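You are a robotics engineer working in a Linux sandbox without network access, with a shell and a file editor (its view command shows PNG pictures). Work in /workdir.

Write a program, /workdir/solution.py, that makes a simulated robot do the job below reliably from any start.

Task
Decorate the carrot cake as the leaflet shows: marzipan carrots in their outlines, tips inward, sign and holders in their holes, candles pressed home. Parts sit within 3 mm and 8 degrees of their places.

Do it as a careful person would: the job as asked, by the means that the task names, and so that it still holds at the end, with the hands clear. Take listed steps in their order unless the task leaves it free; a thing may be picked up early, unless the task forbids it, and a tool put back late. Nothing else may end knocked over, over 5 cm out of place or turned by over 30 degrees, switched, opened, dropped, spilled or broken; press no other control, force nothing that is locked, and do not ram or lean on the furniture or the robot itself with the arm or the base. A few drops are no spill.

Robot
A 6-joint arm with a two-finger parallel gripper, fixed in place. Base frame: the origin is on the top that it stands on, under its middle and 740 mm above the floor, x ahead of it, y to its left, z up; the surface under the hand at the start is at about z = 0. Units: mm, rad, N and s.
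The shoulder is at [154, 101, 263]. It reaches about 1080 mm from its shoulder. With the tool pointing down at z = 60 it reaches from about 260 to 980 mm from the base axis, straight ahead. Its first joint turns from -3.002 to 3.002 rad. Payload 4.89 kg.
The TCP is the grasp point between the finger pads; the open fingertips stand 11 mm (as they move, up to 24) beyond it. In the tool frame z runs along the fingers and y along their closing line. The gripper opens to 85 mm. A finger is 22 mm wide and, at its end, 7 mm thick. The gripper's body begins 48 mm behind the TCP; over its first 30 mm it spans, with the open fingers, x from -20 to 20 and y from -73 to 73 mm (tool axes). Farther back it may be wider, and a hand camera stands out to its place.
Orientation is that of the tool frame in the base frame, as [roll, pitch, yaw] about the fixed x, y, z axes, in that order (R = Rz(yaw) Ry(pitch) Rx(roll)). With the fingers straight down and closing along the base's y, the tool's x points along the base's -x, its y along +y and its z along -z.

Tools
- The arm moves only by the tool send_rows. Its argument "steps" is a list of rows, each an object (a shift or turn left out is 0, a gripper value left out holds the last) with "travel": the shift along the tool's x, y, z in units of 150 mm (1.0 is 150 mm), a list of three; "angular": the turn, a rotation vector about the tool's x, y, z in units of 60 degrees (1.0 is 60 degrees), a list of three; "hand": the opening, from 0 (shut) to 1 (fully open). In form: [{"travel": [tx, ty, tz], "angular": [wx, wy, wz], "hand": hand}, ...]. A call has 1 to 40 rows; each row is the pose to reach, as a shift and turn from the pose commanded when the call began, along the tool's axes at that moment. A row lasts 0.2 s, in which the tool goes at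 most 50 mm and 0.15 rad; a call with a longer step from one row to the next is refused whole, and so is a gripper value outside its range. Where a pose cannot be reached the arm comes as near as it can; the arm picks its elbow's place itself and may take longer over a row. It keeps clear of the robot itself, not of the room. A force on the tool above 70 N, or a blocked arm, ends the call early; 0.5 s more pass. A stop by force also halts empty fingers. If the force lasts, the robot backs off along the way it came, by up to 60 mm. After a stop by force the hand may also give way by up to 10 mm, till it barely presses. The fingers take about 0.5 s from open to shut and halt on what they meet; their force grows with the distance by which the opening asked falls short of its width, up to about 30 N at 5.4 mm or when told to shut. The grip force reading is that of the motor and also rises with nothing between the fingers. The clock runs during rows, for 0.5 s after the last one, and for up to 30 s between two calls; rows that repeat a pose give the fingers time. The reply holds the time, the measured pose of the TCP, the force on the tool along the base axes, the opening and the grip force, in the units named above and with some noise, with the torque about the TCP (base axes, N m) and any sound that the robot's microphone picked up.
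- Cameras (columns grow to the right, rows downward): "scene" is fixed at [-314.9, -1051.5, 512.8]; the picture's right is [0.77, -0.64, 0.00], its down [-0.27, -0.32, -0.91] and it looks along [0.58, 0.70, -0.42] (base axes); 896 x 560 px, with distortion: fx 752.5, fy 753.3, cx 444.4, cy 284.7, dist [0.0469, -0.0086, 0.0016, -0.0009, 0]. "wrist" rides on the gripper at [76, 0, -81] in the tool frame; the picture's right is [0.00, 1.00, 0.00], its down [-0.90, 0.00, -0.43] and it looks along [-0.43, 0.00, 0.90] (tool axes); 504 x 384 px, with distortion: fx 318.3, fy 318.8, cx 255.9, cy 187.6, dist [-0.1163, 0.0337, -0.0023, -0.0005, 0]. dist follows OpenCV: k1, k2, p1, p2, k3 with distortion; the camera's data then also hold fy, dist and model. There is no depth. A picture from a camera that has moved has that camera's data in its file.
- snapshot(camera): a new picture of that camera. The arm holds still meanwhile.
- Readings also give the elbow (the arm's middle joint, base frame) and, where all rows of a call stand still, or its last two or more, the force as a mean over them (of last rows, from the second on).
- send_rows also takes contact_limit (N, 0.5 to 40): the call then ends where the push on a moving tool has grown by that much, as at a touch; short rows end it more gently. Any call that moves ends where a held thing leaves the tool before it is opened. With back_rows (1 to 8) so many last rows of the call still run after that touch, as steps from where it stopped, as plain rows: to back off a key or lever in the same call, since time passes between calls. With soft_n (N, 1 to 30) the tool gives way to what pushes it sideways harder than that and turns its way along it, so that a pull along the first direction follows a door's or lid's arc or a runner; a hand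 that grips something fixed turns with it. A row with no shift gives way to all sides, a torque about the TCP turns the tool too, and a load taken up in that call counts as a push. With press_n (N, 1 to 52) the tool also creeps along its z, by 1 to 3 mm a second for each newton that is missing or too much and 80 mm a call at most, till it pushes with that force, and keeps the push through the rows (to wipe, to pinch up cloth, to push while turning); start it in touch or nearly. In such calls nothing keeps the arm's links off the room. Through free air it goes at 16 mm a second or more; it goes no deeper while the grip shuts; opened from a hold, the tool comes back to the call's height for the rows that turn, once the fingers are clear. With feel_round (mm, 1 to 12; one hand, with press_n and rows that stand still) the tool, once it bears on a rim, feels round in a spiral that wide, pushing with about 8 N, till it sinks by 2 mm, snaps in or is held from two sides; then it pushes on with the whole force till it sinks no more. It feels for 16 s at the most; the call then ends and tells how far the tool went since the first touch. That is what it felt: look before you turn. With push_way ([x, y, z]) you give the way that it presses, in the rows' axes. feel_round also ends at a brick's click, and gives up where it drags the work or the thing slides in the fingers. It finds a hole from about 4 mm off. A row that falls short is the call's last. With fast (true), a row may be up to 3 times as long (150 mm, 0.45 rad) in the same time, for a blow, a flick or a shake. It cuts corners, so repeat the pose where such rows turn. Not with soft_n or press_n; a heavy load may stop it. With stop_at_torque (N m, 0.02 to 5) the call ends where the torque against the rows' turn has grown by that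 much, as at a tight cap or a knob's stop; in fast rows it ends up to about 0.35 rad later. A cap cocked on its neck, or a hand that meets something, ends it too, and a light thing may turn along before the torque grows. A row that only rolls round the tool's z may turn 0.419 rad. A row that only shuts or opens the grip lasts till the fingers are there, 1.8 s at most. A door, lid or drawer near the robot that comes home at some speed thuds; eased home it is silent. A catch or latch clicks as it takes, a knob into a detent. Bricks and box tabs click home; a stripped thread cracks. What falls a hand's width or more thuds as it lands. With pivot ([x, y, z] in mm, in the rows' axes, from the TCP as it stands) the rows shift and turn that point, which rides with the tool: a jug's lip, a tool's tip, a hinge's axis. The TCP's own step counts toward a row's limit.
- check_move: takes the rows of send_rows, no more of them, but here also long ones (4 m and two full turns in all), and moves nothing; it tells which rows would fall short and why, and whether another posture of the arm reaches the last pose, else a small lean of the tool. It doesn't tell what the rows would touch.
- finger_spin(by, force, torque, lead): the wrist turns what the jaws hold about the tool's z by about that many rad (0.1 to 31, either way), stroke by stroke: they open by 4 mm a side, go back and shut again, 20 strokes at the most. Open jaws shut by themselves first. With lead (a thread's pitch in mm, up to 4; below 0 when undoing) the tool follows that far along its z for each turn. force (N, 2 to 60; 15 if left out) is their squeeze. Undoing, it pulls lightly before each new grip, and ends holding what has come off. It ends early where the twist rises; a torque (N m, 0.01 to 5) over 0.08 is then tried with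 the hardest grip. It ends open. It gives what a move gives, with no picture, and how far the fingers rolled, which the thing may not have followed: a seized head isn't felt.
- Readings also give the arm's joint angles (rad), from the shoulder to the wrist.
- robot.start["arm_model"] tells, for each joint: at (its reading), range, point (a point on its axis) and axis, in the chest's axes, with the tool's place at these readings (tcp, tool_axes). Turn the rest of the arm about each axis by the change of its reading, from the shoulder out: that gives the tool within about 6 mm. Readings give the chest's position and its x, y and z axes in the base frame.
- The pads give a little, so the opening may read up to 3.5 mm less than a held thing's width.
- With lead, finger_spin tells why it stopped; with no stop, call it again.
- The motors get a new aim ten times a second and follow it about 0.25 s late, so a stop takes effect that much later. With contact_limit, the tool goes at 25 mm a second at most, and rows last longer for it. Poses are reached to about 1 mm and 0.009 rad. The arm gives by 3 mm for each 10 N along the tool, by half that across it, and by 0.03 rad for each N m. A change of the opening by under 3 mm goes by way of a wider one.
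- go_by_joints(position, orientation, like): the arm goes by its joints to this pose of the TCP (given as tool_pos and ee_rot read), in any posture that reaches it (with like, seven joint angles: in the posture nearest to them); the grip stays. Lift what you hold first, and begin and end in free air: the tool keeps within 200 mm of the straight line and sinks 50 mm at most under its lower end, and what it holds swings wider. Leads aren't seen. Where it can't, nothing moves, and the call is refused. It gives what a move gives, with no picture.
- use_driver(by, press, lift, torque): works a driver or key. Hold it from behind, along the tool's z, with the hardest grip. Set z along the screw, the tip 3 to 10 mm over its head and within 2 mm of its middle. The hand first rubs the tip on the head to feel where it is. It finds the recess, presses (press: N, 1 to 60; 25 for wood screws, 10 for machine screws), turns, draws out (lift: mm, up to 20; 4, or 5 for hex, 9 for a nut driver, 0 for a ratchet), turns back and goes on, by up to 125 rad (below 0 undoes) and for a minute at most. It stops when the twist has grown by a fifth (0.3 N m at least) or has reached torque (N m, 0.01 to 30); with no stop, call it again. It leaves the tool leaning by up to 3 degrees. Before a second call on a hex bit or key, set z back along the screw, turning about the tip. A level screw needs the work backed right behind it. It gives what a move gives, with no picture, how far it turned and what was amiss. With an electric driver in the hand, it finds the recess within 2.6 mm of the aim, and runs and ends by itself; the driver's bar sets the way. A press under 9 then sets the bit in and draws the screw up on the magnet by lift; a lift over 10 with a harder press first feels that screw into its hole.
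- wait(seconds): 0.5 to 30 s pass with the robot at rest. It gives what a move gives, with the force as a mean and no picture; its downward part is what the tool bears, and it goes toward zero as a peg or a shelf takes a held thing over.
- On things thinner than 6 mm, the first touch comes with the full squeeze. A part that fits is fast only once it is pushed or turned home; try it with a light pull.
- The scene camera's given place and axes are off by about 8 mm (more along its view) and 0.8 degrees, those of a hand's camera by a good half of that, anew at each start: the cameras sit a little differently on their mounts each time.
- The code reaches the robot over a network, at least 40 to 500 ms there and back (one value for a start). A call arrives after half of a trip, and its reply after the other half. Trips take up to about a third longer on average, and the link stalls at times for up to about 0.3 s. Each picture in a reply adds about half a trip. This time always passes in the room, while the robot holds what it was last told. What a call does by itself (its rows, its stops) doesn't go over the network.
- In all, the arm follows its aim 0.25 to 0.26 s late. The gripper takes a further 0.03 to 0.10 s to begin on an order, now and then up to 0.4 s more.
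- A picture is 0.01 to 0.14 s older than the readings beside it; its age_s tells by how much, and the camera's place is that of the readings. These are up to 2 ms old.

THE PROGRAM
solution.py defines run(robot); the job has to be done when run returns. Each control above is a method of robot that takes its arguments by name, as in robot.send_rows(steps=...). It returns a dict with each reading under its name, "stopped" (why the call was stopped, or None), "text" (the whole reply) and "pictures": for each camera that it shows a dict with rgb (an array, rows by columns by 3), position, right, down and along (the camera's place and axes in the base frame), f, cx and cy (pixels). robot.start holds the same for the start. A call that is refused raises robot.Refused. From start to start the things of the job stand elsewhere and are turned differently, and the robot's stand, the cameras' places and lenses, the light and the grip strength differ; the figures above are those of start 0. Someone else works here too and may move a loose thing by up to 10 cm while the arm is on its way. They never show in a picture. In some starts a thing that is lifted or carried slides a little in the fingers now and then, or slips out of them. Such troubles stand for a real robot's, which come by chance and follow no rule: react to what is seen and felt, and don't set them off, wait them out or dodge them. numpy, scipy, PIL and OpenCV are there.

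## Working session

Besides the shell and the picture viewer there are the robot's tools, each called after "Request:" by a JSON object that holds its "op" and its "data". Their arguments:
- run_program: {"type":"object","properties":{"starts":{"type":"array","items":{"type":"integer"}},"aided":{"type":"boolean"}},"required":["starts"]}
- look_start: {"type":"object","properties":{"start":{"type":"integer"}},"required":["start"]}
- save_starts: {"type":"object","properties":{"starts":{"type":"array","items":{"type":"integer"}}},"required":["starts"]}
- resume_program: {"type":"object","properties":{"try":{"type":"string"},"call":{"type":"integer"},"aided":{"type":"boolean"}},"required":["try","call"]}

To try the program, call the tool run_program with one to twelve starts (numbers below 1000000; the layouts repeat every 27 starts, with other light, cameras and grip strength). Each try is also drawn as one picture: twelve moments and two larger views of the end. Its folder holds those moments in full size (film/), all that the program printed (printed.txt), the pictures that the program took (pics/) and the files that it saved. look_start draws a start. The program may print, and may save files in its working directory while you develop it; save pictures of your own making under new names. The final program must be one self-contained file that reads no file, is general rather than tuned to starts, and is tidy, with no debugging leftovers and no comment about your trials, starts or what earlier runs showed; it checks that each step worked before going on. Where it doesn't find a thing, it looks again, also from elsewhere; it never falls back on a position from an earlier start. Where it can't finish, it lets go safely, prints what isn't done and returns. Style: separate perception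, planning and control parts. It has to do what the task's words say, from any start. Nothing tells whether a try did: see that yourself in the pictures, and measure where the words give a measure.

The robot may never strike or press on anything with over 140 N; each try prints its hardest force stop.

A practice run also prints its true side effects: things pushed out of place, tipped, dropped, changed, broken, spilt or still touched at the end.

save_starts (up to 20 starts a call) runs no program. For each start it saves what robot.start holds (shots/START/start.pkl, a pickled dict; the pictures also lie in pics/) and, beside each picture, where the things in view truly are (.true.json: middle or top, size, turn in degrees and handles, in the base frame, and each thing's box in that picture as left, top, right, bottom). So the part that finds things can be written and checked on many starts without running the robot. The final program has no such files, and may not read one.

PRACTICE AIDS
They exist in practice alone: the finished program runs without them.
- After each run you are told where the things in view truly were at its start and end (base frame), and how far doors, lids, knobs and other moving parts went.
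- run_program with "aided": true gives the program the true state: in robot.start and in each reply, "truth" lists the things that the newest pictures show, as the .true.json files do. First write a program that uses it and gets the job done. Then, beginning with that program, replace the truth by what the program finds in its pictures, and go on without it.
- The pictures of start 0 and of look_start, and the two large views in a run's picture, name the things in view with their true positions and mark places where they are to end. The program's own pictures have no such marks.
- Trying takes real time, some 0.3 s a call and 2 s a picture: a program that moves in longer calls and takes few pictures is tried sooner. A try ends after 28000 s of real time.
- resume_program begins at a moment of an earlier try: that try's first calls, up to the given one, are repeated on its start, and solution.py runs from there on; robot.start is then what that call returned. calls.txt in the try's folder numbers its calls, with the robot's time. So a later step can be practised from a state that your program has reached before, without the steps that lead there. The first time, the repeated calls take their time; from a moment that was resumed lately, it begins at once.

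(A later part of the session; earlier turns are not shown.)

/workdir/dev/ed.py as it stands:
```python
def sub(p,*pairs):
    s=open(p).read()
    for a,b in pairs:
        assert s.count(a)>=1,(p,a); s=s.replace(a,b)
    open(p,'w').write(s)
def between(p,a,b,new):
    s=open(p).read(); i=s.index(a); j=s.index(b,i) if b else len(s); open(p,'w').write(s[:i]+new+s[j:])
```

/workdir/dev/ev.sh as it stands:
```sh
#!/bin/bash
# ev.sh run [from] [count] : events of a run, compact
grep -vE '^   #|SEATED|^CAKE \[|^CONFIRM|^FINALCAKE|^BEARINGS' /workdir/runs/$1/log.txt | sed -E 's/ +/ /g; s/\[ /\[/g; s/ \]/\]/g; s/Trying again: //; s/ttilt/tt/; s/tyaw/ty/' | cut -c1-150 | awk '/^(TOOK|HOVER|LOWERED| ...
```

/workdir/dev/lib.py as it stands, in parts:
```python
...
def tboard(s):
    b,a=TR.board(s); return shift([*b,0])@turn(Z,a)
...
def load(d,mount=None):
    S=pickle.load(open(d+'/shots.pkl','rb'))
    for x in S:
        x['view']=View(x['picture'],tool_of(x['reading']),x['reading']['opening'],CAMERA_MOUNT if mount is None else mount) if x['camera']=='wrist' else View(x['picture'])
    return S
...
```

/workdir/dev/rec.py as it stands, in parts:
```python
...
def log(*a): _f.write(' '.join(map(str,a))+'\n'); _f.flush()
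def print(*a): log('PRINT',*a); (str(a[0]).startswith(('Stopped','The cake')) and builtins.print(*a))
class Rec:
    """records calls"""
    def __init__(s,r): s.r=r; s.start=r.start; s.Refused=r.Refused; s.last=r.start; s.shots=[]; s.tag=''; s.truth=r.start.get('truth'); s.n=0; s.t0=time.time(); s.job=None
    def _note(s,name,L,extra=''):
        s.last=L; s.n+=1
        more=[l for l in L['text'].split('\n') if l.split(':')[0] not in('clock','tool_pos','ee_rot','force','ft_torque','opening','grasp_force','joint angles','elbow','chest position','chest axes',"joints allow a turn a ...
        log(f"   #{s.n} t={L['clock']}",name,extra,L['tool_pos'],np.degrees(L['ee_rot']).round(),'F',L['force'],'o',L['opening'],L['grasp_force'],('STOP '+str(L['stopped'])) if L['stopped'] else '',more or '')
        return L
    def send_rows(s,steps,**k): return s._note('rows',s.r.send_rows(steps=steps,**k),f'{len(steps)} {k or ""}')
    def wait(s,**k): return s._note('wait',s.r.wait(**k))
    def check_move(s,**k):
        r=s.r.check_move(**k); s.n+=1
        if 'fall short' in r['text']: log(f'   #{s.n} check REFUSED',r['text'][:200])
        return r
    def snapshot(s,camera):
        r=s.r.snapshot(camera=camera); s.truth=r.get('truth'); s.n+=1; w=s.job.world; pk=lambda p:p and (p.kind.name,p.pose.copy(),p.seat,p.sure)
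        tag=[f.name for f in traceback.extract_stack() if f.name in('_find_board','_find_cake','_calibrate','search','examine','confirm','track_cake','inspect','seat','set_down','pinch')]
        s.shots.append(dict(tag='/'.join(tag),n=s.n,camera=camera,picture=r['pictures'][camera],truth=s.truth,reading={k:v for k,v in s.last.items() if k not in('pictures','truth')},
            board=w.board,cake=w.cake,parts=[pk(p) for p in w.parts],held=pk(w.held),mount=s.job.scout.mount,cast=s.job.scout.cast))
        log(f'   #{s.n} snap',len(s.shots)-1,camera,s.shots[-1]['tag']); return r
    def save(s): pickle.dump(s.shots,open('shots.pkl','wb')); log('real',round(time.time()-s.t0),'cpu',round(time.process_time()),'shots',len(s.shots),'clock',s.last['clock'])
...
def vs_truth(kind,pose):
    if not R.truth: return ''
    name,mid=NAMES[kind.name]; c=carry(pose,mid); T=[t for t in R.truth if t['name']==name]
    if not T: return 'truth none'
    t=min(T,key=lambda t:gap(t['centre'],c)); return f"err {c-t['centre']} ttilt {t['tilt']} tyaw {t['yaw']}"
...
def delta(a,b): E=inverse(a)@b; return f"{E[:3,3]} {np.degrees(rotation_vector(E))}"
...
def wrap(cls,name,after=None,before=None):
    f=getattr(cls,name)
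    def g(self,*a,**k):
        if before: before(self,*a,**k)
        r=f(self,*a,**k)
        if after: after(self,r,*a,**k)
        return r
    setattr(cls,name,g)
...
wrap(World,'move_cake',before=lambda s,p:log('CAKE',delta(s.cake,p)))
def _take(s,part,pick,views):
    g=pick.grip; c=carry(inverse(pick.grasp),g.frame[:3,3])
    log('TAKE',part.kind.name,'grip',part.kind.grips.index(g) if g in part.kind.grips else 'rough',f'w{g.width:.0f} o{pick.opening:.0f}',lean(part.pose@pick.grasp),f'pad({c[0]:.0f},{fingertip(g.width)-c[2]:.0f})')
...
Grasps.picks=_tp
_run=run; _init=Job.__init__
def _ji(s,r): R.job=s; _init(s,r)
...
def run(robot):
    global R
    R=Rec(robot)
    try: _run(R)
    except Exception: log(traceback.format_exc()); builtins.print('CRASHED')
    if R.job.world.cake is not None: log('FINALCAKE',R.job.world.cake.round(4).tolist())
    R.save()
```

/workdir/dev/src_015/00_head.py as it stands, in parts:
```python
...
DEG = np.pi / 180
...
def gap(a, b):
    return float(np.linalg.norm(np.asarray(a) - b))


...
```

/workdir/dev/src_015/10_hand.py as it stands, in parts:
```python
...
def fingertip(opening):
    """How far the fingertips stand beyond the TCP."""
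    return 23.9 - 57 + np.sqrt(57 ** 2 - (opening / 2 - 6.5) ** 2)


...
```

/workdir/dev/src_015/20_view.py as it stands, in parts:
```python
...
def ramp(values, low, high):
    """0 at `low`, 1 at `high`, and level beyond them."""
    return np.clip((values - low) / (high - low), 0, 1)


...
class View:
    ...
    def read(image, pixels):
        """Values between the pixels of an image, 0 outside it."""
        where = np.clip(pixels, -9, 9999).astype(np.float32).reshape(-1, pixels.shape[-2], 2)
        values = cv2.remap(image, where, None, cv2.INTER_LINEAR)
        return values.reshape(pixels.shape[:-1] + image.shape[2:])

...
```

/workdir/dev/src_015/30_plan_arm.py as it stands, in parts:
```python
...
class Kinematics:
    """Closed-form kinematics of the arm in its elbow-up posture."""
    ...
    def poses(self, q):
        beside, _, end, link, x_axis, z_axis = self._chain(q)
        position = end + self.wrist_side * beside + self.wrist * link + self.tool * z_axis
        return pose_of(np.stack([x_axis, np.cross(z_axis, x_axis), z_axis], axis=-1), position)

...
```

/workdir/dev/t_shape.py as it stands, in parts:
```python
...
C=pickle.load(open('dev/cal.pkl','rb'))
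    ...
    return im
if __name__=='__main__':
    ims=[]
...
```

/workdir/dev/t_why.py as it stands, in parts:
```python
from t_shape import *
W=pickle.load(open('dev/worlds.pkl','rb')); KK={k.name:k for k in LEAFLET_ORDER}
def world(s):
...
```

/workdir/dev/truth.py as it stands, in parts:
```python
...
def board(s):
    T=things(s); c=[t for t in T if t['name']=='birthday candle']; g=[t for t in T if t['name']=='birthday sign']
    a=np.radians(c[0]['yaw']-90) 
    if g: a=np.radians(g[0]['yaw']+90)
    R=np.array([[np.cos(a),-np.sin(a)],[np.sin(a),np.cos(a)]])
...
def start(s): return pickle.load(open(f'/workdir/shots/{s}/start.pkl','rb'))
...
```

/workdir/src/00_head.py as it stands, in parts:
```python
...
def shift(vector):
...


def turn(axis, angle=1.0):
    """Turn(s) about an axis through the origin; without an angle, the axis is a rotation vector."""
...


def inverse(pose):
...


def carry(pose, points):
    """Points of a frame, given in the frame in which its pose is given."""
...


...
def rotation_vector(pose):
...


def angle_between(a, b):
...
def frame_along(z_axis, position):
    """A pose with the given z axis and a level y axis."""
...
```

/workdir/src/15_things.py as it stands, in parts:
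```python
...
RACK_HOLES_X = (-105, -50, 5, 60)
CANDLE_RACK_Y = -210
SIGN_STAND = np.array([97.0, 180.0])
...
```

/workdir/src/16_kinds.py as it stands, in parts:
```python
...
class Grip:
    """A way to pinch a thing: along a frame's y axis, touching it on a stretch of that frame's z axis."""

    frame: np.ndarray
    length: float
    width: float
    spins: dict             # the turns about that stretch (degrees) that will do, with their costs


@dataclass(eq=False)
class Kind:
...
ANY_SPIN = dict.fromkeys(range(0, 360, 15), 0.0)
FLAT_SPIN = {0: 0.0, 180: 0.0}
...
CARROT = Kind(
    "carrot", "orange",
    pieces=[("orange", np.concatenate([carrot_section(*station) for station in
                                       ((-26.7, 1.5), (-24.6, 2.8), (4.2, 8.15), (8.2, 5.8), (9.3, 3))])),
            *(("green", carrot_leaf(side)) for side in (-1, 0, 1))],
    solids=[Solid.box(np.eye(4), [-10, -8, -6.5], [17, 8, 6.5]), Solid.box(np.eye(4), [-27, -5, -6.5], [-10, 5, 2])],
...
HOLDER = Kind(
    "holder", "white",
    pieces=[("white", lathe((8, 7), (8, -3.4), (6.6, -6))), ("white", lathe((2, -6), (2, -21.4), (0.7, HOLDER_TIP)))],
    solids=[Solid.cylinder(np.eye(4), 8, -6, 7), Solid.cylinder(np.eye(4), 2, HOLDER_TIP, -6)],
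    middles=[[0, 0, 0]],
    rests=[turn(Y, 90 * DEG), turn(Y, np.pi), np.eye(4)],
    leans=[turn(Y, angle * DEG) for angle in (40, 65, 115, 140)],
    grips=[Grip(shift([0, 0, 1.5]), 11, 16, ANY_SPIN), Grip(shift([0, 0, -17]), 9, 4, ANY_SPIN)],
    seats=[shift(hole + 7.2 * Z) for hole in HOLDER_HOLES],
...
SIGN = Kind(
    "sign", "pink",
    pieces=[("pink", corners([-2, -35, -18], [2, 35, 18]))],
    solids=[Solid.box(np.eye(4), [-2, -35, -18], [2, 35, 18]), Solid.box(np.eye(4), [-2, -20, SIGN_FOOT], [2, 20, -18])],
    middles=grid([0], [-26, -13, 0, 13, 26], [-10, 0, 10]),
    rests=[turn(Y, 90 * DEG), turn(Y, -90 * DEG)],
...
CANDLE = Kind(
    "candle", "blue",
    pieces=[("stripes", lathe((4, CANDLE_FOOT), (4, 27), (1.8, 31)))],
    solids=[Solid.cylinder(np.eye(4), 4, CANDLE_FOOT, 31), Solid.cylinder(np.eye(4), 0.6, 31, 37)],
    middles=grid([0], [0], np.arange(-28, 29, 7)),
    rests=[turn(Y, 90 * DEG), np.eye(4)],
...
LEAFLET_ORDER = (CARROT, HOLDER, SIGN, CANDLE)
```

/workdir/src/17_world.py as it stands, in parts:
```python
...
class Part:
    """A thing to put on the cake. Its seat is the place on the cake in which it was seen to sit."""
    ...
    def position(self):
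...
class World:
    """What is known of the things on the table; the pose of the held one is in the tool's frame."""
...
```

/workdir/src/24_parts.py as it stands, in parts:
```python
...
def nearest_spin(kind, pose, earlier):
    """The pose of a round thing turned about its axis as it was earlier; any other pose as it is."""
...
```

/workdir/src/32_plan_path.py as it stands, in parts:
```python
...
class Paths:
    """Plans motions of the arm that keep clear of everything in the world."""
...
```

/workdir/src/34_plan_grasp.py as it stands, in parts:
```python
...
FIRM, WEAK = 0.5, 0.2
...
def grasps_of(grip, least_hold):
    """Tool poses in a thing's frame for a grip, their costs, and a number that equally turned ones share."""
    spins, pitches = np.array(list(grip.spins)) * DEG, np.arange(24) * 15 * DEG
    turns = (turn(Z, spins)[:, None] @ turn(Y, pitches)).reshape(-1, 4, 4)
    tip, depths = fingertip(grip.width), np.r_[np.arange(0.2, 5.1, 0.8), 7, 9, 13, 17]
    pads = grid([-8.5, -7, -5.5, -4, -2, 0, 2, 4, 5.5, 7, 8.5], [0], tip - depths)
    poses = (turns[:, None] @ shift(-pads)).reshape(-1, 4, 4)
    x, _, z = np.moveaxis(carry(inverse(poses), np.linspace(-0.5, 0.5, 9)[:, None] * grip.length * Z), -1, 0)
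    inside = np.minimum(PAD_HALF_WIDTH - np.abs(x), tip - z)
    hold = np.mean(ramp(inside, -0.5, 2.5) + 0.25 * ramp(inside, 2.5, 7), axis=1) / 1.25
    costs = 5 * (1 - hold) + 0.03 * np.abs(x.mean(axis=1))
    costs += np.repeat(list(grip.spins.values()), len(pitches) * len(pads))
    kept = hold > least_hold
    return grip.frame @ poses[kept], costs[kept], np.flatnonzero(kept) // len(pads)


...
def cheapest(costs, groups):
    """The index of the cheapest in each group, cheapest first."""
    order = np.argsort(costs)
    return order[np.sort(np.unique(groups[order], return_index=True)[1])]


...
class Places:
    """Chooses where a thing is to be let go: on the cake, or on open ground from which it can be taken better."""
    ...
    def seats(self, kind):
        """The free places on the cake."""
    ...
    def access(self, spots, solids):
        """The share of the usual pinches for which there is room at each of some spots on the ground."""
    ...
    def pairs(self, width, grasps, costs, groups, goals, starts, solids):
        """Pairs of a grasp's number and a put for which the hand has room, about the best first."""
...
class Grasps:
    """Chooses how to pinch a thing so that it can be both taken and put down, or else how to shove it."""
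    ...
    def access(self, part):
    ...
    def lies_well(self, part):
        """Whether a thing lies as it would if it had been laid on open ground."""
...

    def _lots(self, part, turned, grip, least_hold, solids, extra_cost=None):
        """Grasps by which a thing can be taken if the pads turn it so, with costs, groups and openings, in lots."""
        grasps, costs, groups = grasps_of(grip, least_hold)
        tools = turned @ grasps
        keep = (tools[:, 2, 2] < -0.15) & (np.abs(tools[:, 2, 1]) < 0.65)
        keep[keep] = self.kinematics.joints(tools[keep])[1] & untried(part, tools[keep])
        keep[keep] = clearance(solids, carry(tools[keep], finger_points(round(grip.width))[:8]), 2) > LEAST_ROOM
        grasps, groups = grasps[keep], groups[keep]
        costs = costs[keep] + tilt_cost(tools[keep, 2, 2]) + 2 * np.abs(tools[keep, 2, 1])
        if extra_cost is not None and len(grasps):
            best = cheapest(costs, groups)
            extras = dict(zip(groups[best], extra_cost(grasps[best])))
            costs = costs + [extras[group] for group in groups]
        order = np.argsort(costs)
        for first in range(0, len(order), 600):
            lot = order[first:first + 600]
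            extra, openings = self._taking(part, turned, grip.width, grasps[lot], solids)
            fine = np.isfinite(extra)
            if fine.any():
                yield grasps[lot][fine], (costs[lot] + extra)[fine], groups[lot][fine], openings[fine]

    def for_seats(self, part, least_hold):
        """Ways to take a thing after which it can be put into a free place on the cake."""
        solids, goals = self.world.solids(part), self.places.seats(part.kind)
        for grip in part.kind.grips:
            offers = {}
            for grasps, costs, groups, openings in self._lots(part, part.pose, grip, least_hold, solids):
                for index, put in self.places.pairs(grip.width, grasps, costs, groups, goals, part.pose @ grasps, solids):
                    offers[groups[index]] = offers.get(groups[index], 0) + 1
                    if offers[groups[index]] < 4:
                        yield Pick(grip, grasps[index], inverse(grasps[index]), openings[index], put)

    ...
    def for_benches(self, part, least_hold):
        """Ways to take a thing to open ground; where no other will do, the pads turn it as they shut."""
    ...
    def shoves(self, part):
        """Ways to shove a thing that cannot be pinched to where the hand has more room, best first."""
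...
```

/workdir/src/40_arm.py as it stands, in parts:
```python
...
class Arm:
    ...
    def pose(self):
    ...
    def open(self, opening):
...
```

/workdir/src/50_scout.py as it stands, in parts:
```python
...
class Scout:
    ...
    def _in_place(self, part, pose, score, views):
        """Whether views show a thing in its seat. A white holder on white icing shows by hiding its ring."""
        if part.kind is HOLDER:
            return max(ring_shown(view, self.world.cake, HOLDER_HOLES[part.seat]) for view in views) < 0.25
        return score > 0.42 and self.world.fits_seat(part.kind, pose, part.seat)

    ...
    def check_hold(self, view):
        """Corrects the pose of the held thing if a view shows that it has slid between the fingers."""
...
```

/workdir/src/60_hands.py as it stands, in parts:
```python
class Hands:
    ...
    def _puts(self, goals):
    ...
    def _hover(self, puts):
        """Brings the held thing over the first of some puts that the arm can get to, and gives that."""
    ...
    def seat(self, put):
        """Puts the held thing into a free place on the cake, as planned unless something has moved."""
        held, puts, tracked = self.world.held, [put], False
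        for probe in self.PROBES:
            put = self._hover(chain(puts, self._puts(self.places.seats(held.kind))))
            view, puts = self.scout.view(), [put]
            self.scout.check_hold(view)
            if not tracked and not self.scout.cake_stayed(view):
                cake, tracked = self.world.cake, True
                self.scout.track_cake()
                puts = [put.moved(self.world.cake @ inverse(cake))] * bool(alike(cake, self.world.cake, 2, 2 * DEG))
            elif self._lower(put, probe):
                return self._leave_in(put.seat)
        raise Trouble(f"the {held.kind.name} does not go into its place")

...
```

```bash
cd /workdir; cat > /tmp/e.py <<'EOF'
from ed import *
sub('src/50_scout.py',("for view in views) < 0.25","for view in views) < 0.5"))
sub('src/60_hands.py',("""        held, puts, tracked = self.world.held, [put], False
        for probe in self.PROBES:
            put = self._hover(chain(puts, self._puts(self.places.seats(held.kind))))
            view, puts = self.scout.view(), [put]
            self.scout.check_hold(view)
            if not tracked""","""        held, puts, tracked = self.world.held, [put], False
        for probe in self.PROBES:
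            put = self._hover(chain(puts, self._puts(self.places.seats(held.kind))))
            view, puts = self.scout.view(), [put]
            if not tracked"""))
s=open('dev/rec.py').read()
i=s.index("def _take(s"); j=s.index("_run=run;")
s=s[:i]+'''def _take(s,r,part,pick,views):
    g=pick.grip; c=carry(pick.held,g.frame[:3,3]); sk=np.degrees(np.linalg.norm(rotation_vector(pick.grasp@pick.held)))
    if r: log('TOOK',part.kind.name,'grip',part.kind.grips.index(g),f'o{pick.opening:.0f}>{s.arm.opening:.1f}',lean(s.arm.pose),f'pad({c[0]:.0f},{fingertip(g.width)-c[2]:.0f})',f'skew{sk:.0f}'*int(sk>1),'bench'*int(pick.put.seat<0))
    else: log('NOWAY')
wrap(Hands,'pinch',after=_take)
wrap(Hands,'shove',after=lambda s,r,part,sh:log('SHOVE',r,sh.way,lean(sh.start)))
wrap(Hands,'_hover',lambda s,r,g:log('HOVER',r.seat,'d%.0f'%r.drop,lean(s.arm.pose),'pt%.0f'%np.degrees(angle_between(r.pose[:3,2],Z))))
wrap(Hands,'_lower',lambda s,r,put,probe:log('LOWERED',r,probe if np.any(probe) else '',s.arm.heard))
def _inp(s,r,part,pose,score,views): log('  SEATED' if r else 'DOUBT',part.kind.name,part.seat,'%.2f'%score,delta(s.world.cake@part.kind.seats[part.seat],nearest_spin(part.kind,pose,s.world.cake)),vs_truth(part.kind,pose))
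wrap(Scout,'_in_place',_inp)
wrap(Hands,'press',before=lambda s,seat:log('PRESS',seat))
def _adv(s,kind):
    log('ADVANCE',kind.name,'cpu',round(time.process_time()),'clock',R.last['clock'])
    if kind.name==STOP_AT: raise Abort('stop at')
wrap(Job,'_advance',before=_adv)
'''+s[j:]
s=s.replace("class Rec:","STOP_AT=None; MAX_REAL=4000; MAX_SHOTS=330\nclass Abort(Exception): pass\nclass Rec:")
s=s.replace("    def snapshot(s,camera):\n","    def snapshot(s,camera):\n        if time.time()-s.t0>MAX_REAL or len(s.shots)>MAX_SHOTS: raise Abort('too long')\n")
s=s.replace("    except Exception: log(","    except Abort as a: log('ABORT',a); builtins.print('ABORT',a)\n    except Exception: log(")
open('dev/rec.py','w').write(s)
open('dev/stop_sign.py','w').write("STOP_AT='sign'; MAX_REAL=2500; MAX_SHOTS=200\n")
open('dev/stop_holder.py','w').write("STOP_AT='holder'; MAX_REAL=1500; MAX_SHOTS=130\n")
open('dev/ev.sh','w').write(r'''#!/bin/bash
# ev.sh run [from] [count] [width]: events of a run, compact
grep -vE '^   #|SEATED|^CAKE \[|^CONFIRM|^FINALCAKE|^BEARINGS' /workdir/runs/$1/log.txt | sed -E 's/ +/ /g; s/\[ /\[/g; s/ \]/\]/g; s/Trying again: //; s/ttilt/tt/; s/tyaw/ty/; s/ADVANCE ([a-z]+) cpu ([0-9]+) clock ([0-9]+)[.0-9]*/ADV c\2 t\3/; s/EXAMINE/EX/; s/LOWERED/LOW/; s/CAKE NOT CONFIRMED/CAKE?/' | cut -c1-150 | awk '/^(TOOK|HOVER|LOW|EX|NOWAY|SHOVE|CAKE|PRESS)/{printf " | %s",$0; next}{printf "\n%s",$0}' | tail -n +${2:-1} | head -n ${3:-30} | cut -c1-${4:-260}; echo
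''')
EOF
./py /tmp/e.py; cat > dev/t_plan.py <<'EOF'
from t_shape import *
W=pickle.load(open('dev/worlds.pkl','rb')); KK={k.name:k for k in LEAFLET_ORDER}
def world(s):
    w=World(tboard(s),C[s][1]); w.parts=[Part(KK[n],frame_along(p[:3,2],p[:3,3]) if KK[n].round else p) for n,p in W[s]]
    w.parts+=[Part(SIGN,w.board@shift([*SIGN_STAND,68]))]+[Part(CANDLE,w.board@shift([x,CANDLE_RACK_Y,41])) for x in RACK_HOLES_X]
    return w,Grasps(Places(Paths(Kinematics(TR.start(s)),w)))
def lean(T): return '%d'%np.degrees(angle_between(T[:3,2],-Z))
def first(g):
    t=time.process_time(); p=next(iter(g),None); return p,time.process_time()-t
def show(part,pick):
    g=pick.grip; c=carry(pick.held,g.frame[:3,3]); sk=np.degrees(np.linalg.norm(rotation_vector(pick.grasp@pick.held)))
    return f"g{part.kind.grips.index(g)} o{pick.opening:.0f} l{lean(part.pose@pick.grasp)}>{lean(pick.put.pose@inverse(pick.held))} pad({c[0]:.0f},{fingertip(g.width)-c[2]:.0f}) sk{sk:.0f} d{pick.put.drop:.0f} aw{part.kind.awkward(pick.put.pose[2,:3]):.1f}"
if __name__=='__main__':
  for s in map(int,sys.argv[1:]):
    w,G=world(s); print('==',s)
    for part in list(w.parts):
        if part.kind not in(CARROT,HOLDER): continue
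        p,t=first(G.for_seats(part,FIRM)); line=f"{part.kind.name[0]} {part.position.round()} t{np.degrees(angle_between(part.pose[:3,2],Z)):.0f}"
        if p:
            if t>3: print(line,'seat',show(part,p),'%.1fs'%t)
            continue
        line+=' noseat %.1fs'%t+f' well={G.lies_well(part)}'
        p,t=first(G.for_benches(part,FIRM))
        if p: print(line,'bench',show(part,p),'%.1fs'%t); continue
        line+=' nobench %.1fs'%t
        t=time.process_time(); S=G.shoves(part); t=time.process_time()-t
        print(line,'shoves',len(S),S and (S[0].way.round(),lean(S[0].start)),'%.1fs'%t,flush=True)
EOF
(./py dev/t_plan.py 8 18 19 14 5 > /tmp/a.txt 2>&1 &) ; ./py dev/t_plan.py 20 1 6 13 2 3 > /tmp/b.txt 2>&1; sleep 20; cat /tmp/a.txt /tmp/b.txt
```

```text
== 8
c [ 666. -157.    7.] t107 noseat 0.1s well=False nobench 0.2s shoves 38 (array([27., 65.,  0.]), '0') 8.2s
c [ 723. -245.    6.] t164 noseat 0.1s well=False nobench 0.1s shoves 40 (array([23., 10.,  0.]), '0') 7.7s
h [ 197. -313.   10.] t179 noseat 22.3s well=False bench g1 o32 l15>59 pad(0,9) sk0 d1 aw0.5 1.5s
== 18
c [ 155. -224.    8.] t63 noseat 0.1s well=False nobench 0.1s shoves 2 (array([-45.,   0.,   0.]), '45') 1.0s
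c [ 440. -228.   18.] t28 noseat 0.1s well=False nobench 0.8s shoves 6 (array([ 0., 70.,  0.]), '0') 3.1s
h [ 397. -603.   18.] t90 noseat 0.6s well=False bench g1 o32 l0>0 pad(2,5) sk0 d0 aw0.0 1.7s
h [ 454. -641.   18.] t90 noseat 2.5s well=False bench g0 o32 l0>0 pad(0,7) sk0 d0 aw0.0 2.9s
== 19
c [ 355. -167.    7.] t0 noseat 0.1s well=False bench g0 o56 l0>0 pad(-7,4) sk40 d0 aw0.0 1.7s
c [ 167. -149.    7.] t0 noseat 0.2s well=False bench g0 o40 l30>14 pad(5,3) sk20 d0 aw0.1 1.2s
h [ 353. -670.    7.] t180 noseat 20.1s well=False bench g1 o32 l14>59 pad(0,9) sk0 d1 aw0.5 1.7s
h [ 114. -677.    8.] t90 noseat 0.8s well=False bench g0 o32 l15>0 pad(0,2) sk0 d0 aw0.0 1.6s
== 14
c [  65. -256.    7.] t0 noseat 0.1s well=False bench g0 o40 l45>29 pad(7,3) sk20 d0 aw0.1 1.2s
h [ 278. -598.   18.] t90 noseat 0.3s well=False nobench 1.3s shoves 0 [] 0.2s
h [ 452. -332.   18.] t90 noseat 1.4s well=False bench g0 o32 l0>0 pad(0,7) sk0 d0 aw0.0 2.1s
h [ 181. -448.   18.] t90 noseat 0.9s well=False bench g1 o32 l15>14 pad(2,3) sk0 d0 aw0.0 1.8s
== 5
h [ 152. -573.    8.] t90 noseat 0.1s well=False bench g1 o25 l15>0 pad(-6,2) sk20 d0 aw0.0 1.2s
h [ 263. -523.   18.] t90 noseat 0.4s well=False bench g1 o32 l0>0 pad(2,5) sk0 d0 aw0.0 1.3s
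== 20
c [  92. -310.    6.] t167 noseat 0.2s well=False nobench 0.7s shoves 16 (array([-25.,   0.,   0.]), '29') 4.3s
c [ 103. -451.    9.] t146 noseat 0.1s well=False bench g0 o56 l2>0 pad(4,5) sk40 d0 aw8.1 1.6s
h [ 101. -380.    9.] t100 noseat 0.5s well=False bench g0 o52 l19>29 pad(-8,5) sk40 d0 aw0.0 2.2s
h [  55. -615.    7.] t180 noseat 19.7s well=False bench g1 o32 l14>59 pad(0,9) sk0 d1 aw0.5 2.1s
== 1
h [  65. -414.    7.] t180 noseat 13.2s well=False bench g1 o32 l15>59 pad(0,9) sk0 d1 aw0.5 2.0s
h [  59. -658.    7.] t180 noseat 20.4s well=False bench g1 o32 l14>59 pad(0,9) sk0 d1 aw0.5 2.4s
h [ 177. -722.    8.] t90 noseat 1.0s well=False bench g1 o32 l0>0 pad(2,5) sk0 d0 aw0.0 1.7s
== 6
c [  98. -427.    8.] t31 noseat 0.1s well=False bench g0 o52 l14>46 pad(-4,3) sk40 d0 aw0.3 1.8s
h [ 392. -668.   19.] t93 noseat 2.2s well=False bench g1 o32 l2>0 pad(2,7) sk0 d0 aw0.0 2.3s
h [ 310. -812.    7.] t180 noseat 17.3s well=False bench g1 o32 l14>59 pad(0,9) sk0 d1 aw0.5 2.7s
h [ 133. -539.   19.] t93 noseat 2.8s well=False bench g1 o32 l2>0 pad(2,7) sk0 d0 aw0.0 2.2s
== 13
h [310. -22.   7.] t180 noseat 10.5s well=False bench g1 o32 l14>59 pad(0,9) sk0 d1 aw0.5 1.7s
h [ 463. -154.    7.] t180 noseat 15.1s well=False bench g1 o32 l14>59 pad(0,9) sk0 d1 aw0.5 1.9s
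== 2
h [ 152. -461.    7.] t180 noseat 11.7s well=False bench g1 o32 l59>14 pad(-4,7) sk0 d0 aw0.5 1.8s
h [ 453. -551.   18.] t90 noseat 1.7s well=False bench g1 o32 l0>0 pad(2,5) sk0 d0 aw0.0 2.2s
== 3
h [ 707. -201.   18.] t90 noseat 0.7s well=False bench g0 o32 l0>0 pad(4,5) sk0 d0 aw0.0 1.4s
h [ 704. -305.    8.] t90 noseat 0.1s well=False bench g1 o64 l14>14 pad(-2,3) sk60 d0 aw0.0 1.9s
```

```bash
cd /workdir; cat > /tmp/e.py <<'EOF'
from ed import *
sub('src/34_plan_grasp.py',
("least_hold, solids, extra_cost=None):","least_hold, solids, extra_cost):"),
("        if extra_cost is not None and len(grasps):","        if len(grasps):"),
("        order = np.argsort(costs)\n        for first in range(0, len(order), 600)","        order = np.argsort(costs)[:np.isfinite(costs).sum()]\n        for first in range(0, len(order), 600)"),
("""        solids, goals = self.world.solids(part), self.places.seats(part.kind)
        for grip in part.kind.grips:
            offers = {}
            for grasps, costs, groups, openings in self._lots(part, part.pose, grip, least_hold, solids):
                for index, put in self.places.pairs(grip.width, grasps, costs, groups, goals, part.pose @ grasps, solids):
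""","""        def from_above(grasps):
            return np.where((goals.poses[:, 2, :3] @ grasps[:, :3, 2].T).min(axis=0) < -0.1, 0, np.inf)

        solids, goals = self.world.solids(part), self.places.seats(part.kind)
        for grip in part.kind.grips:
            offers = {}
            for grasps, costs, groups, openings in self._lots(part, part.pose, grip, least_hold, solids, from_above):
                starts = part.pose @ grasps
                for index, put in self.places.pairs(grip.width, grasps, costs, groups, goals, starts, solids):
"""))
EOF
./py /tmp/e.py; cat > /tmp/t.py <<'EOF'
from t_plan import *
w,G=world(14)
for p in w.parts:
    if p.kind in (HOLDER,CARROT): b=inverse(w.board)@p.pose; print(p.kind.name,p.position,b[:3,3],b[:3,2 if p.kind.round else 0])
print('cake',carry(inverse(w.board),w.cake[:3,3]), 'robot',carry(inverse(w.board),[0,0,0]))
part=min(w.parts,key=lambda p:gap(p.position[:2],(278,-598)))
for h in (FIRM,WEAK):
    for f in (G.for_seats,G.for_benches):
        p,t=first(f(part,h)); print(h,f.__name__,p and show(part,p),t)
print(G.access(part))
EOF
./py /tmp/t.py; grep -E 'TAKE|EXAMINE|HOVER' runs/015_start14/log.txt | grep -A3 -E 'holder \[ ?27[0-9]' | cut -c1-160
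```

```text
carrot [  64.73 -256.37    6.51] [-247.27  163.63    6.51] [-0.34 -0.94 -0.  ]
carrot [  91.31 -477.51    7.72] [-220.69  -57.51    7.72] [ 0.73 -0.68 -0.02]
carrot [ 253.54 -230.11   16.51] [-58.46 189.89  16.51] [ 0.5   0.86 -0.  ]
holder [ 278.09 -598.08   18.02] [ -33.91 -178.08   18.02] [-0.95  0.32 -0.  ]
holder [ 390.51 -754.88    8.04] [  78.51 -334.88    8.04] [ 0.87 -0.49 -0.  ]
holder [ 451.98 -331.81   18.06] [139.98  88.19  18.06] [ 0.94  0.33 -0.  ]
holder [ 181.05 -448.09   18.  ] [-130.95  -28.09   18.  ] [-0.03  1.    0.  ]
cake [ 0.34 -0.46 79.28] robot [-312.  420.    0.]
0.5 for_seats None 0.508032458
0.5 for_benches None 0.889086933
0.2 for_seats None 0.3644582459999999
0.2 for_benches None 1.734926475
0.025
EXAMINE holder [ 278.1 -598.7   19.3] tilt 92 yaw 161 err [0.1 0.3 1.7] ttilt 92 tyaw -109.0
TAKE holder grip 2 w33 o49 2 pad(-0,5)
HOVER seat -1 drop 0.5 0 part tilt 90
EXAMINE holder [ 177.  -720.1    8. ] tilt 90 yaw 138 err [-0.   0.5  0. ] ttilt 90 tyaw -132.0
```

```bash
cd /workdir; grep -n -A3 "grips=\[Grip(shift(\[0, 0, 1.5" dev/src_015/16_kinds.py; grep -E -A3 'TAKE holder grip 2' runs/01[2-9]_*/log.txt | grep -v '   #' | cut -c1-170 | head -30;  for f in runs/01[25]_*/log.txt; do grep -v '^   #' $f | grep -A4 'TAKE holder grip 2' | cut -c1-100 | tr '\n' '|' | sed "s#^#$f #;s/$/\n/"; done | cut -c1-500
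```

```text
93:    grips=[Grip(shift([0, 0, 1.5]), 11, 16, ANY_SPIN), Grip(shift([0, 0, -17]), 9, 4, ANY_SPIN),
94-           Grip(shift([0, 0, -9.5]) @ turn(Y, 90 * DEG) @ turn(Z, 90 * DEG), 3, 33, SKEW_SPIN)],
95-    seats=[shift(hole + 7.2 * Z) for hole in HOLDER_HOLES],
96-    leeway=(2.5, 12), depth=20, drops={0: 0.0, 3: 0.2, 6: 0.6},
runs/015_start14/log.txt:TAKE holder grip 2 w33 o49 2 pad(-0,5)
--
runs/015_start16/log.txt:TAKE holder grip 2 w33 o38 30^ pad(-8,1)
--
runs/015_start16/log.txt:TAKE holder grip 2 w33 o38 30^ pad(-8,1)
--
runs/015_start16/log.txt:TAKE holder grip 2 w33 o38 30^ pad(-8,1)
--
runs/015_start16/log.txt:TAKE holder grip 2 w33 o38 30^ pad(-8,1)
--
runs/015_start16/log.txt:TAKE holder grip 2 w33 o38 30^ pad(-8,1)
--
runs/015_start16/log.txt:TAKE holder grip 2 w33 o38 30^ pad(-8,1)
--
runs/015_start16/log.txt:TAKE holder grip 2 w33 o38 30^ pad(-8,1)
--
runs/015_start16/log.txt:TAKE holder grip 2 w33 o38 30^ pad(-8,1)
--
runs/015_start16/log.txt:TAKE holder grip 2 w33 o38 30^ pad(-8,1)
--
runs/015_start16/log.txt:TAKE holder grip 2 w33 o38 30^ pad(-8,1)
--
runs/015_start16/log.txt:TAKE holder grip 2 w33 o42 45^ pad(-7,3)
--
runs/015_start9/log.txt:TAKE holder grip 2 w33 o42 3 pad(5,5)
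runs/015_start14/log.txt TAKE holder grip 2 w33 o49 2 pad(-0,5)|CONFIRM holder [ 278.1 -598.9   18.1] tilt 90 yaw 161 err [ 0.1 -0.   0.1] ttilt 92 tyaw -109.0|TOOK True 33.8|HOVER seat -1 drop 0.5 0 part tilt 90|EXAMINE holder [ 177.  -720.1    8. ] tilt 90 yaw 138 err [-0.   0.5  0. ] ttilt 90 tyaw -132.0|
runs/015_start16/log.txt TAKE holder grip 2 w33 o38 30^ pad(-8,1)|CONFIRM holder [  53.  -296.6    8.1] tilt 90 yaw -102 err [-0.  -0.3  0.1] ttilt 90 tyaw -12.0|PRINT Trying again: the fingers did not get hold of the holder.|CAKE [0.3 0.4 0.3] [-0.1 -0.2  0. ]|  SEATED carrot 1 0.84 [ 0.3  0.9 -0.2] [ 0.6 -0.7 -0.4] err [0.4 0.6 0.1] ttilt 0 tyaw 179.0|--|TAKE holder grip 2 w33 o38 30^ pad(-8,1)|CONFIRM holder [  52.8 -296.7    8. ] tilt 90 yaw -102 err [-0.2 -0.4  0. ] ttilt 90 tyaw -12.0|PRIN
runs/015_start9/log.txt TAKE holder grip 2 w33 o42 3 pad(5,5)|CONFIRM holder [ 168.5 -641.    19. ] tilt 93 yaw -11 err [ 0.2 -0.2  1.5] ttilt 92 tyaw 79.0|TOOK True 34.0|HOVER seat -1 drop 0.5 0 part tilt 90|EXAMINE holder [  81.4 -764.9    8. ] tilt 90 yaw -42 err [0.4 0.5 0. ] ttilt 90 tyaw 47.0|
```

```bash
cd /workdir; cat > /tmp/e.py <<'EOF'
from ed import *
sub('src/16_kinds.py',
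("""that will do, with their costs

""","""that will do, with their costs
    firmness: float = 1.0

"""),
("Grip(shift([0, 0, -17]), 9, 4, ANY_SPIN)],","Grip(shift([0, 0, -17]), 9, 4, ANY_SPIN),\n           Grip(shift([0, 0, -9.5]) @ turn(Y, 90 * DEG) @ turn(Z, 90 * DEG), 3, 33, FLAT_SPIN, firmness=0.3)],"))
sub('src/34_plan_grasp.py',("hold = np.mean(ramp(inside, -0.5, 2.5) + 0.25 * ramp(inside, 2.5, 7), axis=1) / 1.25","hold = grip.firmness * np.mean(0.8 * ramp(inside, -0.5, 2.5) + 0.2 * ramp(inside, 2.5, 7), axis=1)"))
EOF
./py /tmp/e.py; ./py /tmp/t.py | tail -5; ./py dev/build.py dev/rec.py dev/stop_sign.py
```

```text
0.5 for_seats None 0.4078046089999998
0.5 for_benches None 1.0225644170000001
0.2 for_seats None 0.47396441599999983
0.2 for_benches g2 o54 l0>0 pad(2,7) sk20 d0 aw0.0 2.3230724310000004
0.025
2429 lines
```

Request:
{"op": "run_program", "data": {"starts": [8,18,19,5], "aided": true}}

```text
start 8: the program ran to its end; ended at 1704 s after 721 calls; force stops 0; side effects: none; picture: runs/017_start8/film.png
truly, at the start (base frame, mm): carrot cake middle [485.0, -191.0, 46.0], turned 97.0 degrees; candle holder middle [404.0, -399.0, 18.0], turned 24.0 degrees; candle holder middle [254.0, -445.0, 19.0], turned -72.0 degrees; candle holder middle [197.0, -313.0, 17.0], turned 155.0 degrees; candle holder middle [161.0, -315.0, 8.0], turned -111.0 degrees; marzipan carrot middle [777.0, -400.0, 7.0], turned -73.0 degrees; marzipan carrot middle [660.0, -154.0, 7.0], turned 1.0 degrees; marzipan carrot middle [724.0, -240.0, 7.0], turned -92.0 degrees; birthday sign middle [660.0, -409.0, 48.0], turned -180.0 degrees; birthday candle middle [270.0, -207.0, 41.0], turned 0.0 degrees; birthday candle middle [270.0, -262.0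, 41.0], turned 0.0 degrees; birthday candle middle [270.0, -317.0, 41.0], turned 0.0 degrees; birthday candle middle [270.0, -372.0, 41.0], turned 0.0 degrees; leaflet middle [480.0, -572.0, 133.0], turned 180.0 degrees
truly, at the end (base frame, mm): carrot cake middle [485.0, -190.0, 46.0], turned 97.0 degrees; candle holder middle [443.0, -157.0, 77.0], turned -171.0 degrees; candle holder middle [226.0, -449.0, 8.0], turned -52.0 degrees; candle holder middle [452.0, -232.0, 77.0], turned 64.0 degrees; candle holder middle [528.0, -223.0, 77.0], turned 47.0 degrees; marzipan carrot middle [491.0, -234.0, 85.0], turned -83.0 degrees; marzipan carrot middle [529.0, -183.0, 83.0], turned 3.0 degrees; marzipan carrot middle [481.0, -147.0, 85.0], turned 97.0 degrees; birthday sign middle [660.0, -409.0, 48.0], turned 180.0 degrees; birthday candle middle [270.0, -205.0, 41.0], turned 0.0 degrees; birthday candle middle [270.0, -260.0, 41.0], turned 0.0 degrees; birthday candle middle [270.0, -315.0, 41.0], turned 0.0 degrees; birthday candle middle [270.0, -370.0, 41.0], turned 0.0 degrees; leaflet middle [480.0, -572.0, 133.0], turned 180.0 degrees; cake board middle [480.0, -311.0, 16.0], turned 180.0 degrees
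Stopped: it has taken too many tries. Not on the cake: 1 holder(s), 1 sign(s), 4 candle(s).

start 18: the program ran to its end; ended at 1289 s after 711 calls; force stops 0; side effects: none; picture: runs/017_start18/film.png
truly, at the start (base frame, mm): carrot cake middle [312.0, -420.0, 46.0], turned -90.0 degrees; candle holder middle [167.0, -516.0, 18.0], turned -107.0 degrees; candle holder middle [406.0, -606.0, 18.0], turned -104.0 degrees; candle holder middle [335.0, -289.0, 18.0], turned 93.0 degrees; candle holder middle [446.0, -647.0, 18.0], turned 124.0 degrees; marzipan carrot middle [154.0, -229.0, 7.0], turned 89.0 degrees; marzipan carrot middle [440.0, -233.0, 17.0], turned 92.0 degrees; marzipan carrot middle [182.0, -278.0, 17.0], turned 172.0 degrees; birthday sign middle [409.0, -240.0, 48.0], turned -90.0 degrees; birthday candle middle [207.0, -630.0, 41.0], turned 90.0 degrees; birthday candle middle [262.0, -630.0, 41.0], turned 90.0 degrees; birthday candle middle [317.0, -630.0, 41.0], turned 90.0 degrees; birthday candle middle [372.0, -630.0, 41.0], turned 90.0 degrees; leaflet middle [572.0, -420.0, 133.0], turned -90.0 degrees
truly, at the end (base frame, mm): carrot cake middle [312.0, -420.0, 46.0], turned -90.0 degrees; candle holder middle [350.0, -382.0, 77.0], turned -27.0 degrees; candle holder middle [351.0, -458.0, 77.0], turned 3.0 degrees; candle holder middle [274.0, -459.0, 77.0], turned 150.0 degrees; candle holder middle [274.0, -382.0, 77.0], turned -177.0 degrees; marzipan carrot middle [312.0, -466.0, 85.0], turned -91.0 degrees; marzipan carrot middle [268.0, -419.0, 85.0], turned -180.0 degrees; marzipan carrot middle [313.0, -376.0, 85.0], turned 91.0 degrees; birthday sign middle [409.0, -240.0, 48.0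], turned -90.0 degrees; birthday candle middle [207.0, -630.0, 41.0], turned 90.0 degrees; birthday candle middle [262.0, -630.0, 41.0], turned 90.0 degrees; birthday candle middle [317.0, -630.0, 41.0], turned 90.0 degrees; birthday candle middle [372.0, -630.0, 41.0], turned 90.0 degrees; cake board middle [312.0, -420.0, 16.0], turned -90.0 degrees; leaflet middle [572.0, -420.0, 133.0], turned -90.0 degrees
ABORT stop at

start 19: the program ran to its end; ended at 979 s after 588 calls; force stops 0; side effects: none; picture: runs/017_start19/film.png
truly, at the start (base frame, mm): carrot cake middle [212.0, -420.0, 46.0], turned -90.0 degrees; candle holder middle [63.0, -760.0, 8.0], turned 166.0 degrees; candle holder middle [287.0, -771.0, 8.0], turned 166.0 degrees; candle holder middle [353.0, -670.0, 17.0], turned -137.0 degrees; candle holder middle [105.0, -676.0, 8.0], turned -98.0 degrees; marzipan carrot middle [-17.0, -423.0, 7.0], turned -52.0 degrees; marzipan carrot middle [351.0, -164.0, 7.0], turned -33.0 degrees; marzipan carrot middle [162.0, -147.0, 7.0], turned -18.0 degrees; birthday sign middle [309.0, -240.0, 48.0], turned -90.0 degrees; birthday candle middle [107.0, -630.0, 41.0], turned 90.0 degrees; birthday candle middle [162.0, -630.0, 41.0], turned 90.0 degrees; birthday candle middle [217.0, -630.0, 41.0], turned 90.0 degrees; birthday candle middle [272.0, -630.0, 41.0], turned 90.0 degrees; cake board middle [212.0, -420.0, 16.0], turned -90.0 degrees
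truly, at the end (base frame, mm): carrot cake middle [213.0, -420.0, 46.0], turned -89.0 degrees; candle holder middle [174.0, -382.0, 77.0], turned 42.0 degrees; candle holder middle [252.0, -458.0, 77.0], turned 129.0 degrees; candle holder middle [251.0, -381.0, 77.0], turned -11.0 degrees; candle holder middle [175.0, -459.0, 77.0], turned -119.0 degrees; marzipan carrot middle [213.0, -464.0, 85.0], turned -91.0 degrees; marzipan carrot middle [169.0, -422.0, 85.0], turned -178.0 degrees; marzipan carrot middle [212.0, -377.0, 85.0], turned 90.0 degrees; birthday sign middle [309.0, -240.0, 48.0], turned -90.0 degrees; birthday candle middle [107.0, -630.0, 41.0], turned 90.0 degrees; birthday candle middle [162.0, -630.0, 41.0], turned 90.0 degrees; birthday candle middle [217.0, -630.0, 41.0], turned 90.0 degrees; birthday candle middle [272.0, -630.0, 41.0], turned 90.0 degrees; cake board middle [212.0, -420.0, 16.0], turned -90.0 degrees; leaflet middle [474.0, -435.0, 133.0], turned -91.0 degrees
ABORT stop at

start 5: the program ran to its end; ended at 985 s after 561 calls; force stops 0; side effects: none; picture: runs/017_start5/film.png
truly, at the start (base frame, mm): carrot cake middle [312.0, -420.0, 46.0], turned -90.0 degrees; candle holder middle [383.0, -799.0, 8.0], turned -152.0 degrees; candle holder middle [153.0, -564.0, 8.0], turned -7.0 degrees; candle holder middle [101.0, -544.0, 8.0], turned 125.0 degrees; candle holder middle [263.0, -532.0, 18.0], turned 1.0 degrees; marzipan carrot middle [320.0, -178.0, 13.0], turned 138.0 degrees; marzipan carrot middle [401.0, -102.0, 7.0], turned 165.0 degrees; marzipan carrot middle [171.0, -363.0, 17.0], turned -17.0 degrees; birthday sign middle [409.0, -240.0, 48.0], turned -90.0 degrees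; birthday candle middle [207.0, -630.0, 41.0], turned 90.0 degrees; birthday candle middle [262.0, -630.0, 41.0], turned 90.0 degrees; birthday candle middle [317.0, -630.0, 41.0], turned 90.0 degrees; birthday candle middle [372.0, -630.0, 41.0], turned 90.0 degrees; cake board middle [312.0, -420.0, 16.0], turned -90.0 degrees
truly, at the end (base frame, mm): carrot cake middle [312.0, -420.0, 46.0], turned -90.0 degrees; candle holder middle [351.0, -458.0, 77.0], turned -3.0 degrees; candle holder middle [274.0, -381.0, 77.0], turned 94.0 degrees; candle holder middle [350.0, -382.0, 77.0], turned -166.0 degrees; candle holder middle [274.0, -458.0, 77.0], turned -126.0 degrees; marzipan carrot middle [312.0, -464.0, 85.0], turned -90.0 degrees; marzipan carrot middle [268.0, -420.0, 85.0], turned 180.0 degrees; marzipan carrot middle [311.0, -376.0, 85.0], turned 91.0 degrees; birthday sign middle [409.0, -240.0, 48.0], turned -90.0 degrees; birthday candle middle [207.0, -630.0, 41.0], turned 90.0 degrees; birthday candle middle [262.0, -630.0, 41.0], turned 90.0 degrees; birthday candle middle [317.0, -630.0, 41.0], turned 90.0 degrees; birthday candle middle [372.0, -630.0, 41.0], turned 90.0 degrees; cake board middle [312.0, -420.0, 16.0], turned -90.0 degrees; leaflet middle [572.0, -420.0, 133.0], turned -90.0 degrees
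ABORT stop at
```

```bash
cd /workdir; dev/ev.sh 017_start8 1 60 330
```

```text
ADV c78 t90 | EX carrot [665.8 -155.4 6.6] tilt 134 yaw 11 err [1.1 -2.4 -1.6] tt 68 ty 1.0 | SHOVE True [0. 70. 0.] 0
ADV c89 t144 | EX carrot [723.6 -244.4 6.5] tilt 0 yaw -93 err [-0.1 0.6 -0.5] tt 0 ty -92.0 | SHOVE True [23.1 -9.6 0.] 14^
ADV c97 t181 | EX carrot [778.1 -404.4 6.5] tilt 0 yaw -73 err [-0.4 0.4 -0.5] tt 0 ty -73.0 | TOOK carrot grip 0 o32>15.7 0 pad(0,5)  | HOVER 0 d0 0 pt0 | LOW True 
ADV c103 t237 | EX carrot [665.8 -85.4 6.6] GONE | EX carrot [665.5 -140.4 7.5] tilt 63 yaw -4 err [-0.5 -0.1 -0.1] tt 68 ty -3.0
PRINT the fingers did not get hold of the carrot.
ADV c111 t284 | EX carrot [668.9 -142. 7.4] tilt 68 yaw -25 err [-0.6 0.1 -0.2] tt 68 ty -23.0 | TOOK carrot grip 1 o21>14.3 6v pad(-4,3) bench | HOVER -1 d0 53v pt42
ADV c115 t328 | EX carrot [734.1 -96.9 6.7] tilt 127 yaw 15 err [-0.5 -0.1 0.4] tt 128 ty 16.0 | TOOK carrot grip 0 o32>15.1 4 pad(-0,3) bench | HOVER -1 d0 14^ pt135
ADV c119 t374 | EX carrot [723.2 -121.8 6.6] tilt 131 yaw 42 err [0.7 -0.1 0.3] tt 128 ty 43.0 | TOOK carrot grip 0 o32>14.8 61^ pad(-8,5) bench | HOVER -1 d1 53v pt47
ADV c123 t422 | EX carrot [727.9 -95.3 8.] GONE | EX carrot [709.3 -113.3 6.6] tilt 129 yaw -83 err [-0.3 0.5 0.2] tt 128 ty -82.0 | TOOK carrot grip 0 o32>14.8 60^ pad(-9,4) bench | HOVER -1 d0 54v pt47
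ADV c131 t482 | EX carrot [732.9 -95.8 8.] GONE | EX carrot [707.1 -97.2 6.5] tilt 0 yaw -118 err [-1.5 1.2 1.5] tt 128 ty -124.0 | TOOK carrot grip 0 o32>14.8 0 pad(0,5)  | HOVER 1 d0 0 pt0 | LOW True 
ADV c139 t548 | EX carrot [734. -249.2 6.5] tilt 0 yaw -92 err [0.2 -0.2 -0.5] tt 0 ty -92.0
PRINT the fingers did not get hold of the carrot.
ADV c144 t589 | EX carrot [729.3 -249.7 6.5] tilt 0 yaw -117 err [-0.4 -0.3 -0.5] tt 0 ty -117.0 | TOOK carrot grip 0 o68>15.5 0 pad(-2,5) skew60 bench | HOVER -1 d0 0 pt0
ADV c149 t637 | EX carrot [735.6 -115.2 6.5] tilt 0 yaw -153 err [0.1 0.1 -0.5] tt 0 ty -152.0 | TOOK carrot grip 0 o32>15.7 0 pad(0,5)  | HOVER 2 d0 0 pt0 | CAKE? | HOVER 2 d0 0 pt0 | LOW True 
ADV c155 t701 | EX holder [408.3 -408. 18.] tilt 90 yaw -66 err [0.5 -0.3 -0.] tt 92 ty 24.0 | TOOK holder grip 0 o32>16.1 30^ pad(-4,3)  | HOVER 1 d6 59v pt0 | CAKE? | HOVER 1 d6 60v pt0 | LOW True 
ADV c165 t779 | EX holder [197. -312.8 7.] tilt 180 yaw 9 err [-0. 0.2 -0.5] tt 180 ty 155.0 | TOOK holder grip 1 o32>4.1 15v pad(0,9) bench | HOVER -1 d1 59^ pt105
ADV c172 t840 | EX holder [351.2 -411.7 18.] tilt 90 yaw 161 err [-0.8 0.3 -0.] tt 90 ty -109.0 | TOOK holder grip 0 o32>16.1 0 pad(0,5) bench | HOVER -1 d0 0 pt90
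ADV c180 t883 | EX holder [379.6 -416.2 18.] tilt 90 yaw 158 err [0.4 0.3 -0.] tt 90 ty -112.0 | TOOK holder grip 0 o32>15.9 15v pad(-0,3)  | HOVER 0 d6 74^ pt0 | CAKE? | HOVER 0 d6 74^ pt0 | LOW True 
ADV c188 t962 | EX holder [170.1 -318.4 7.9] GONE | EX holder [134. -352.8 8.] tilt 90 yaw 18 err [-0. 0.3 -0.] tt 90 ty -72.0 | TOOK holder grip 0 o32>15.9 15v pad(-0,3)  | HOVER 3 d6 75^ pt0 | CAKE? | HOVER 3 d6 75^ pt0 | LOW True 
ADV c197 t1043 | EX holder [244.8 -447.9 17.7] tilt 98 yaw -162 err [-0.3 0.1 0.] tt 98 ty -72.0 | TOOK holder grip 0 o32>15.8 37v pad(-4,5) 
PRINT the hand cannot bring the holder there.
PRINT the camera cannot get there.
PRINT the camera cannot get there.
PRINT the camera cannot get there.
PRINT the camera cannot get there.
PRINT the camera cannot get there.
PRINT the camera cannot get there.
PRINT the camera cannot get there.
PRINT the camera cannot get there.
PRINT the camera cannot get there.
PRINT the camera cannot get there.
PRINT the camera cannot get there.
PRINT the camera cannot get there.
PRINT the camera cannot get there.
PRINT the camera cannot get there.
PRINT the camera cannot get there.
PRINT the camera cannot get there.
PRINT the camera cannot get there.
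PRINT the camera cannot get there.
PRINT the camera cannot get there.
PRINT Stopped: it has taken too many tries. Not on the cake: 1 holder(s), 1 sign(s), 4 candle(s).
real 3758 cpu 1902 shots 100 clock 1704.2
```

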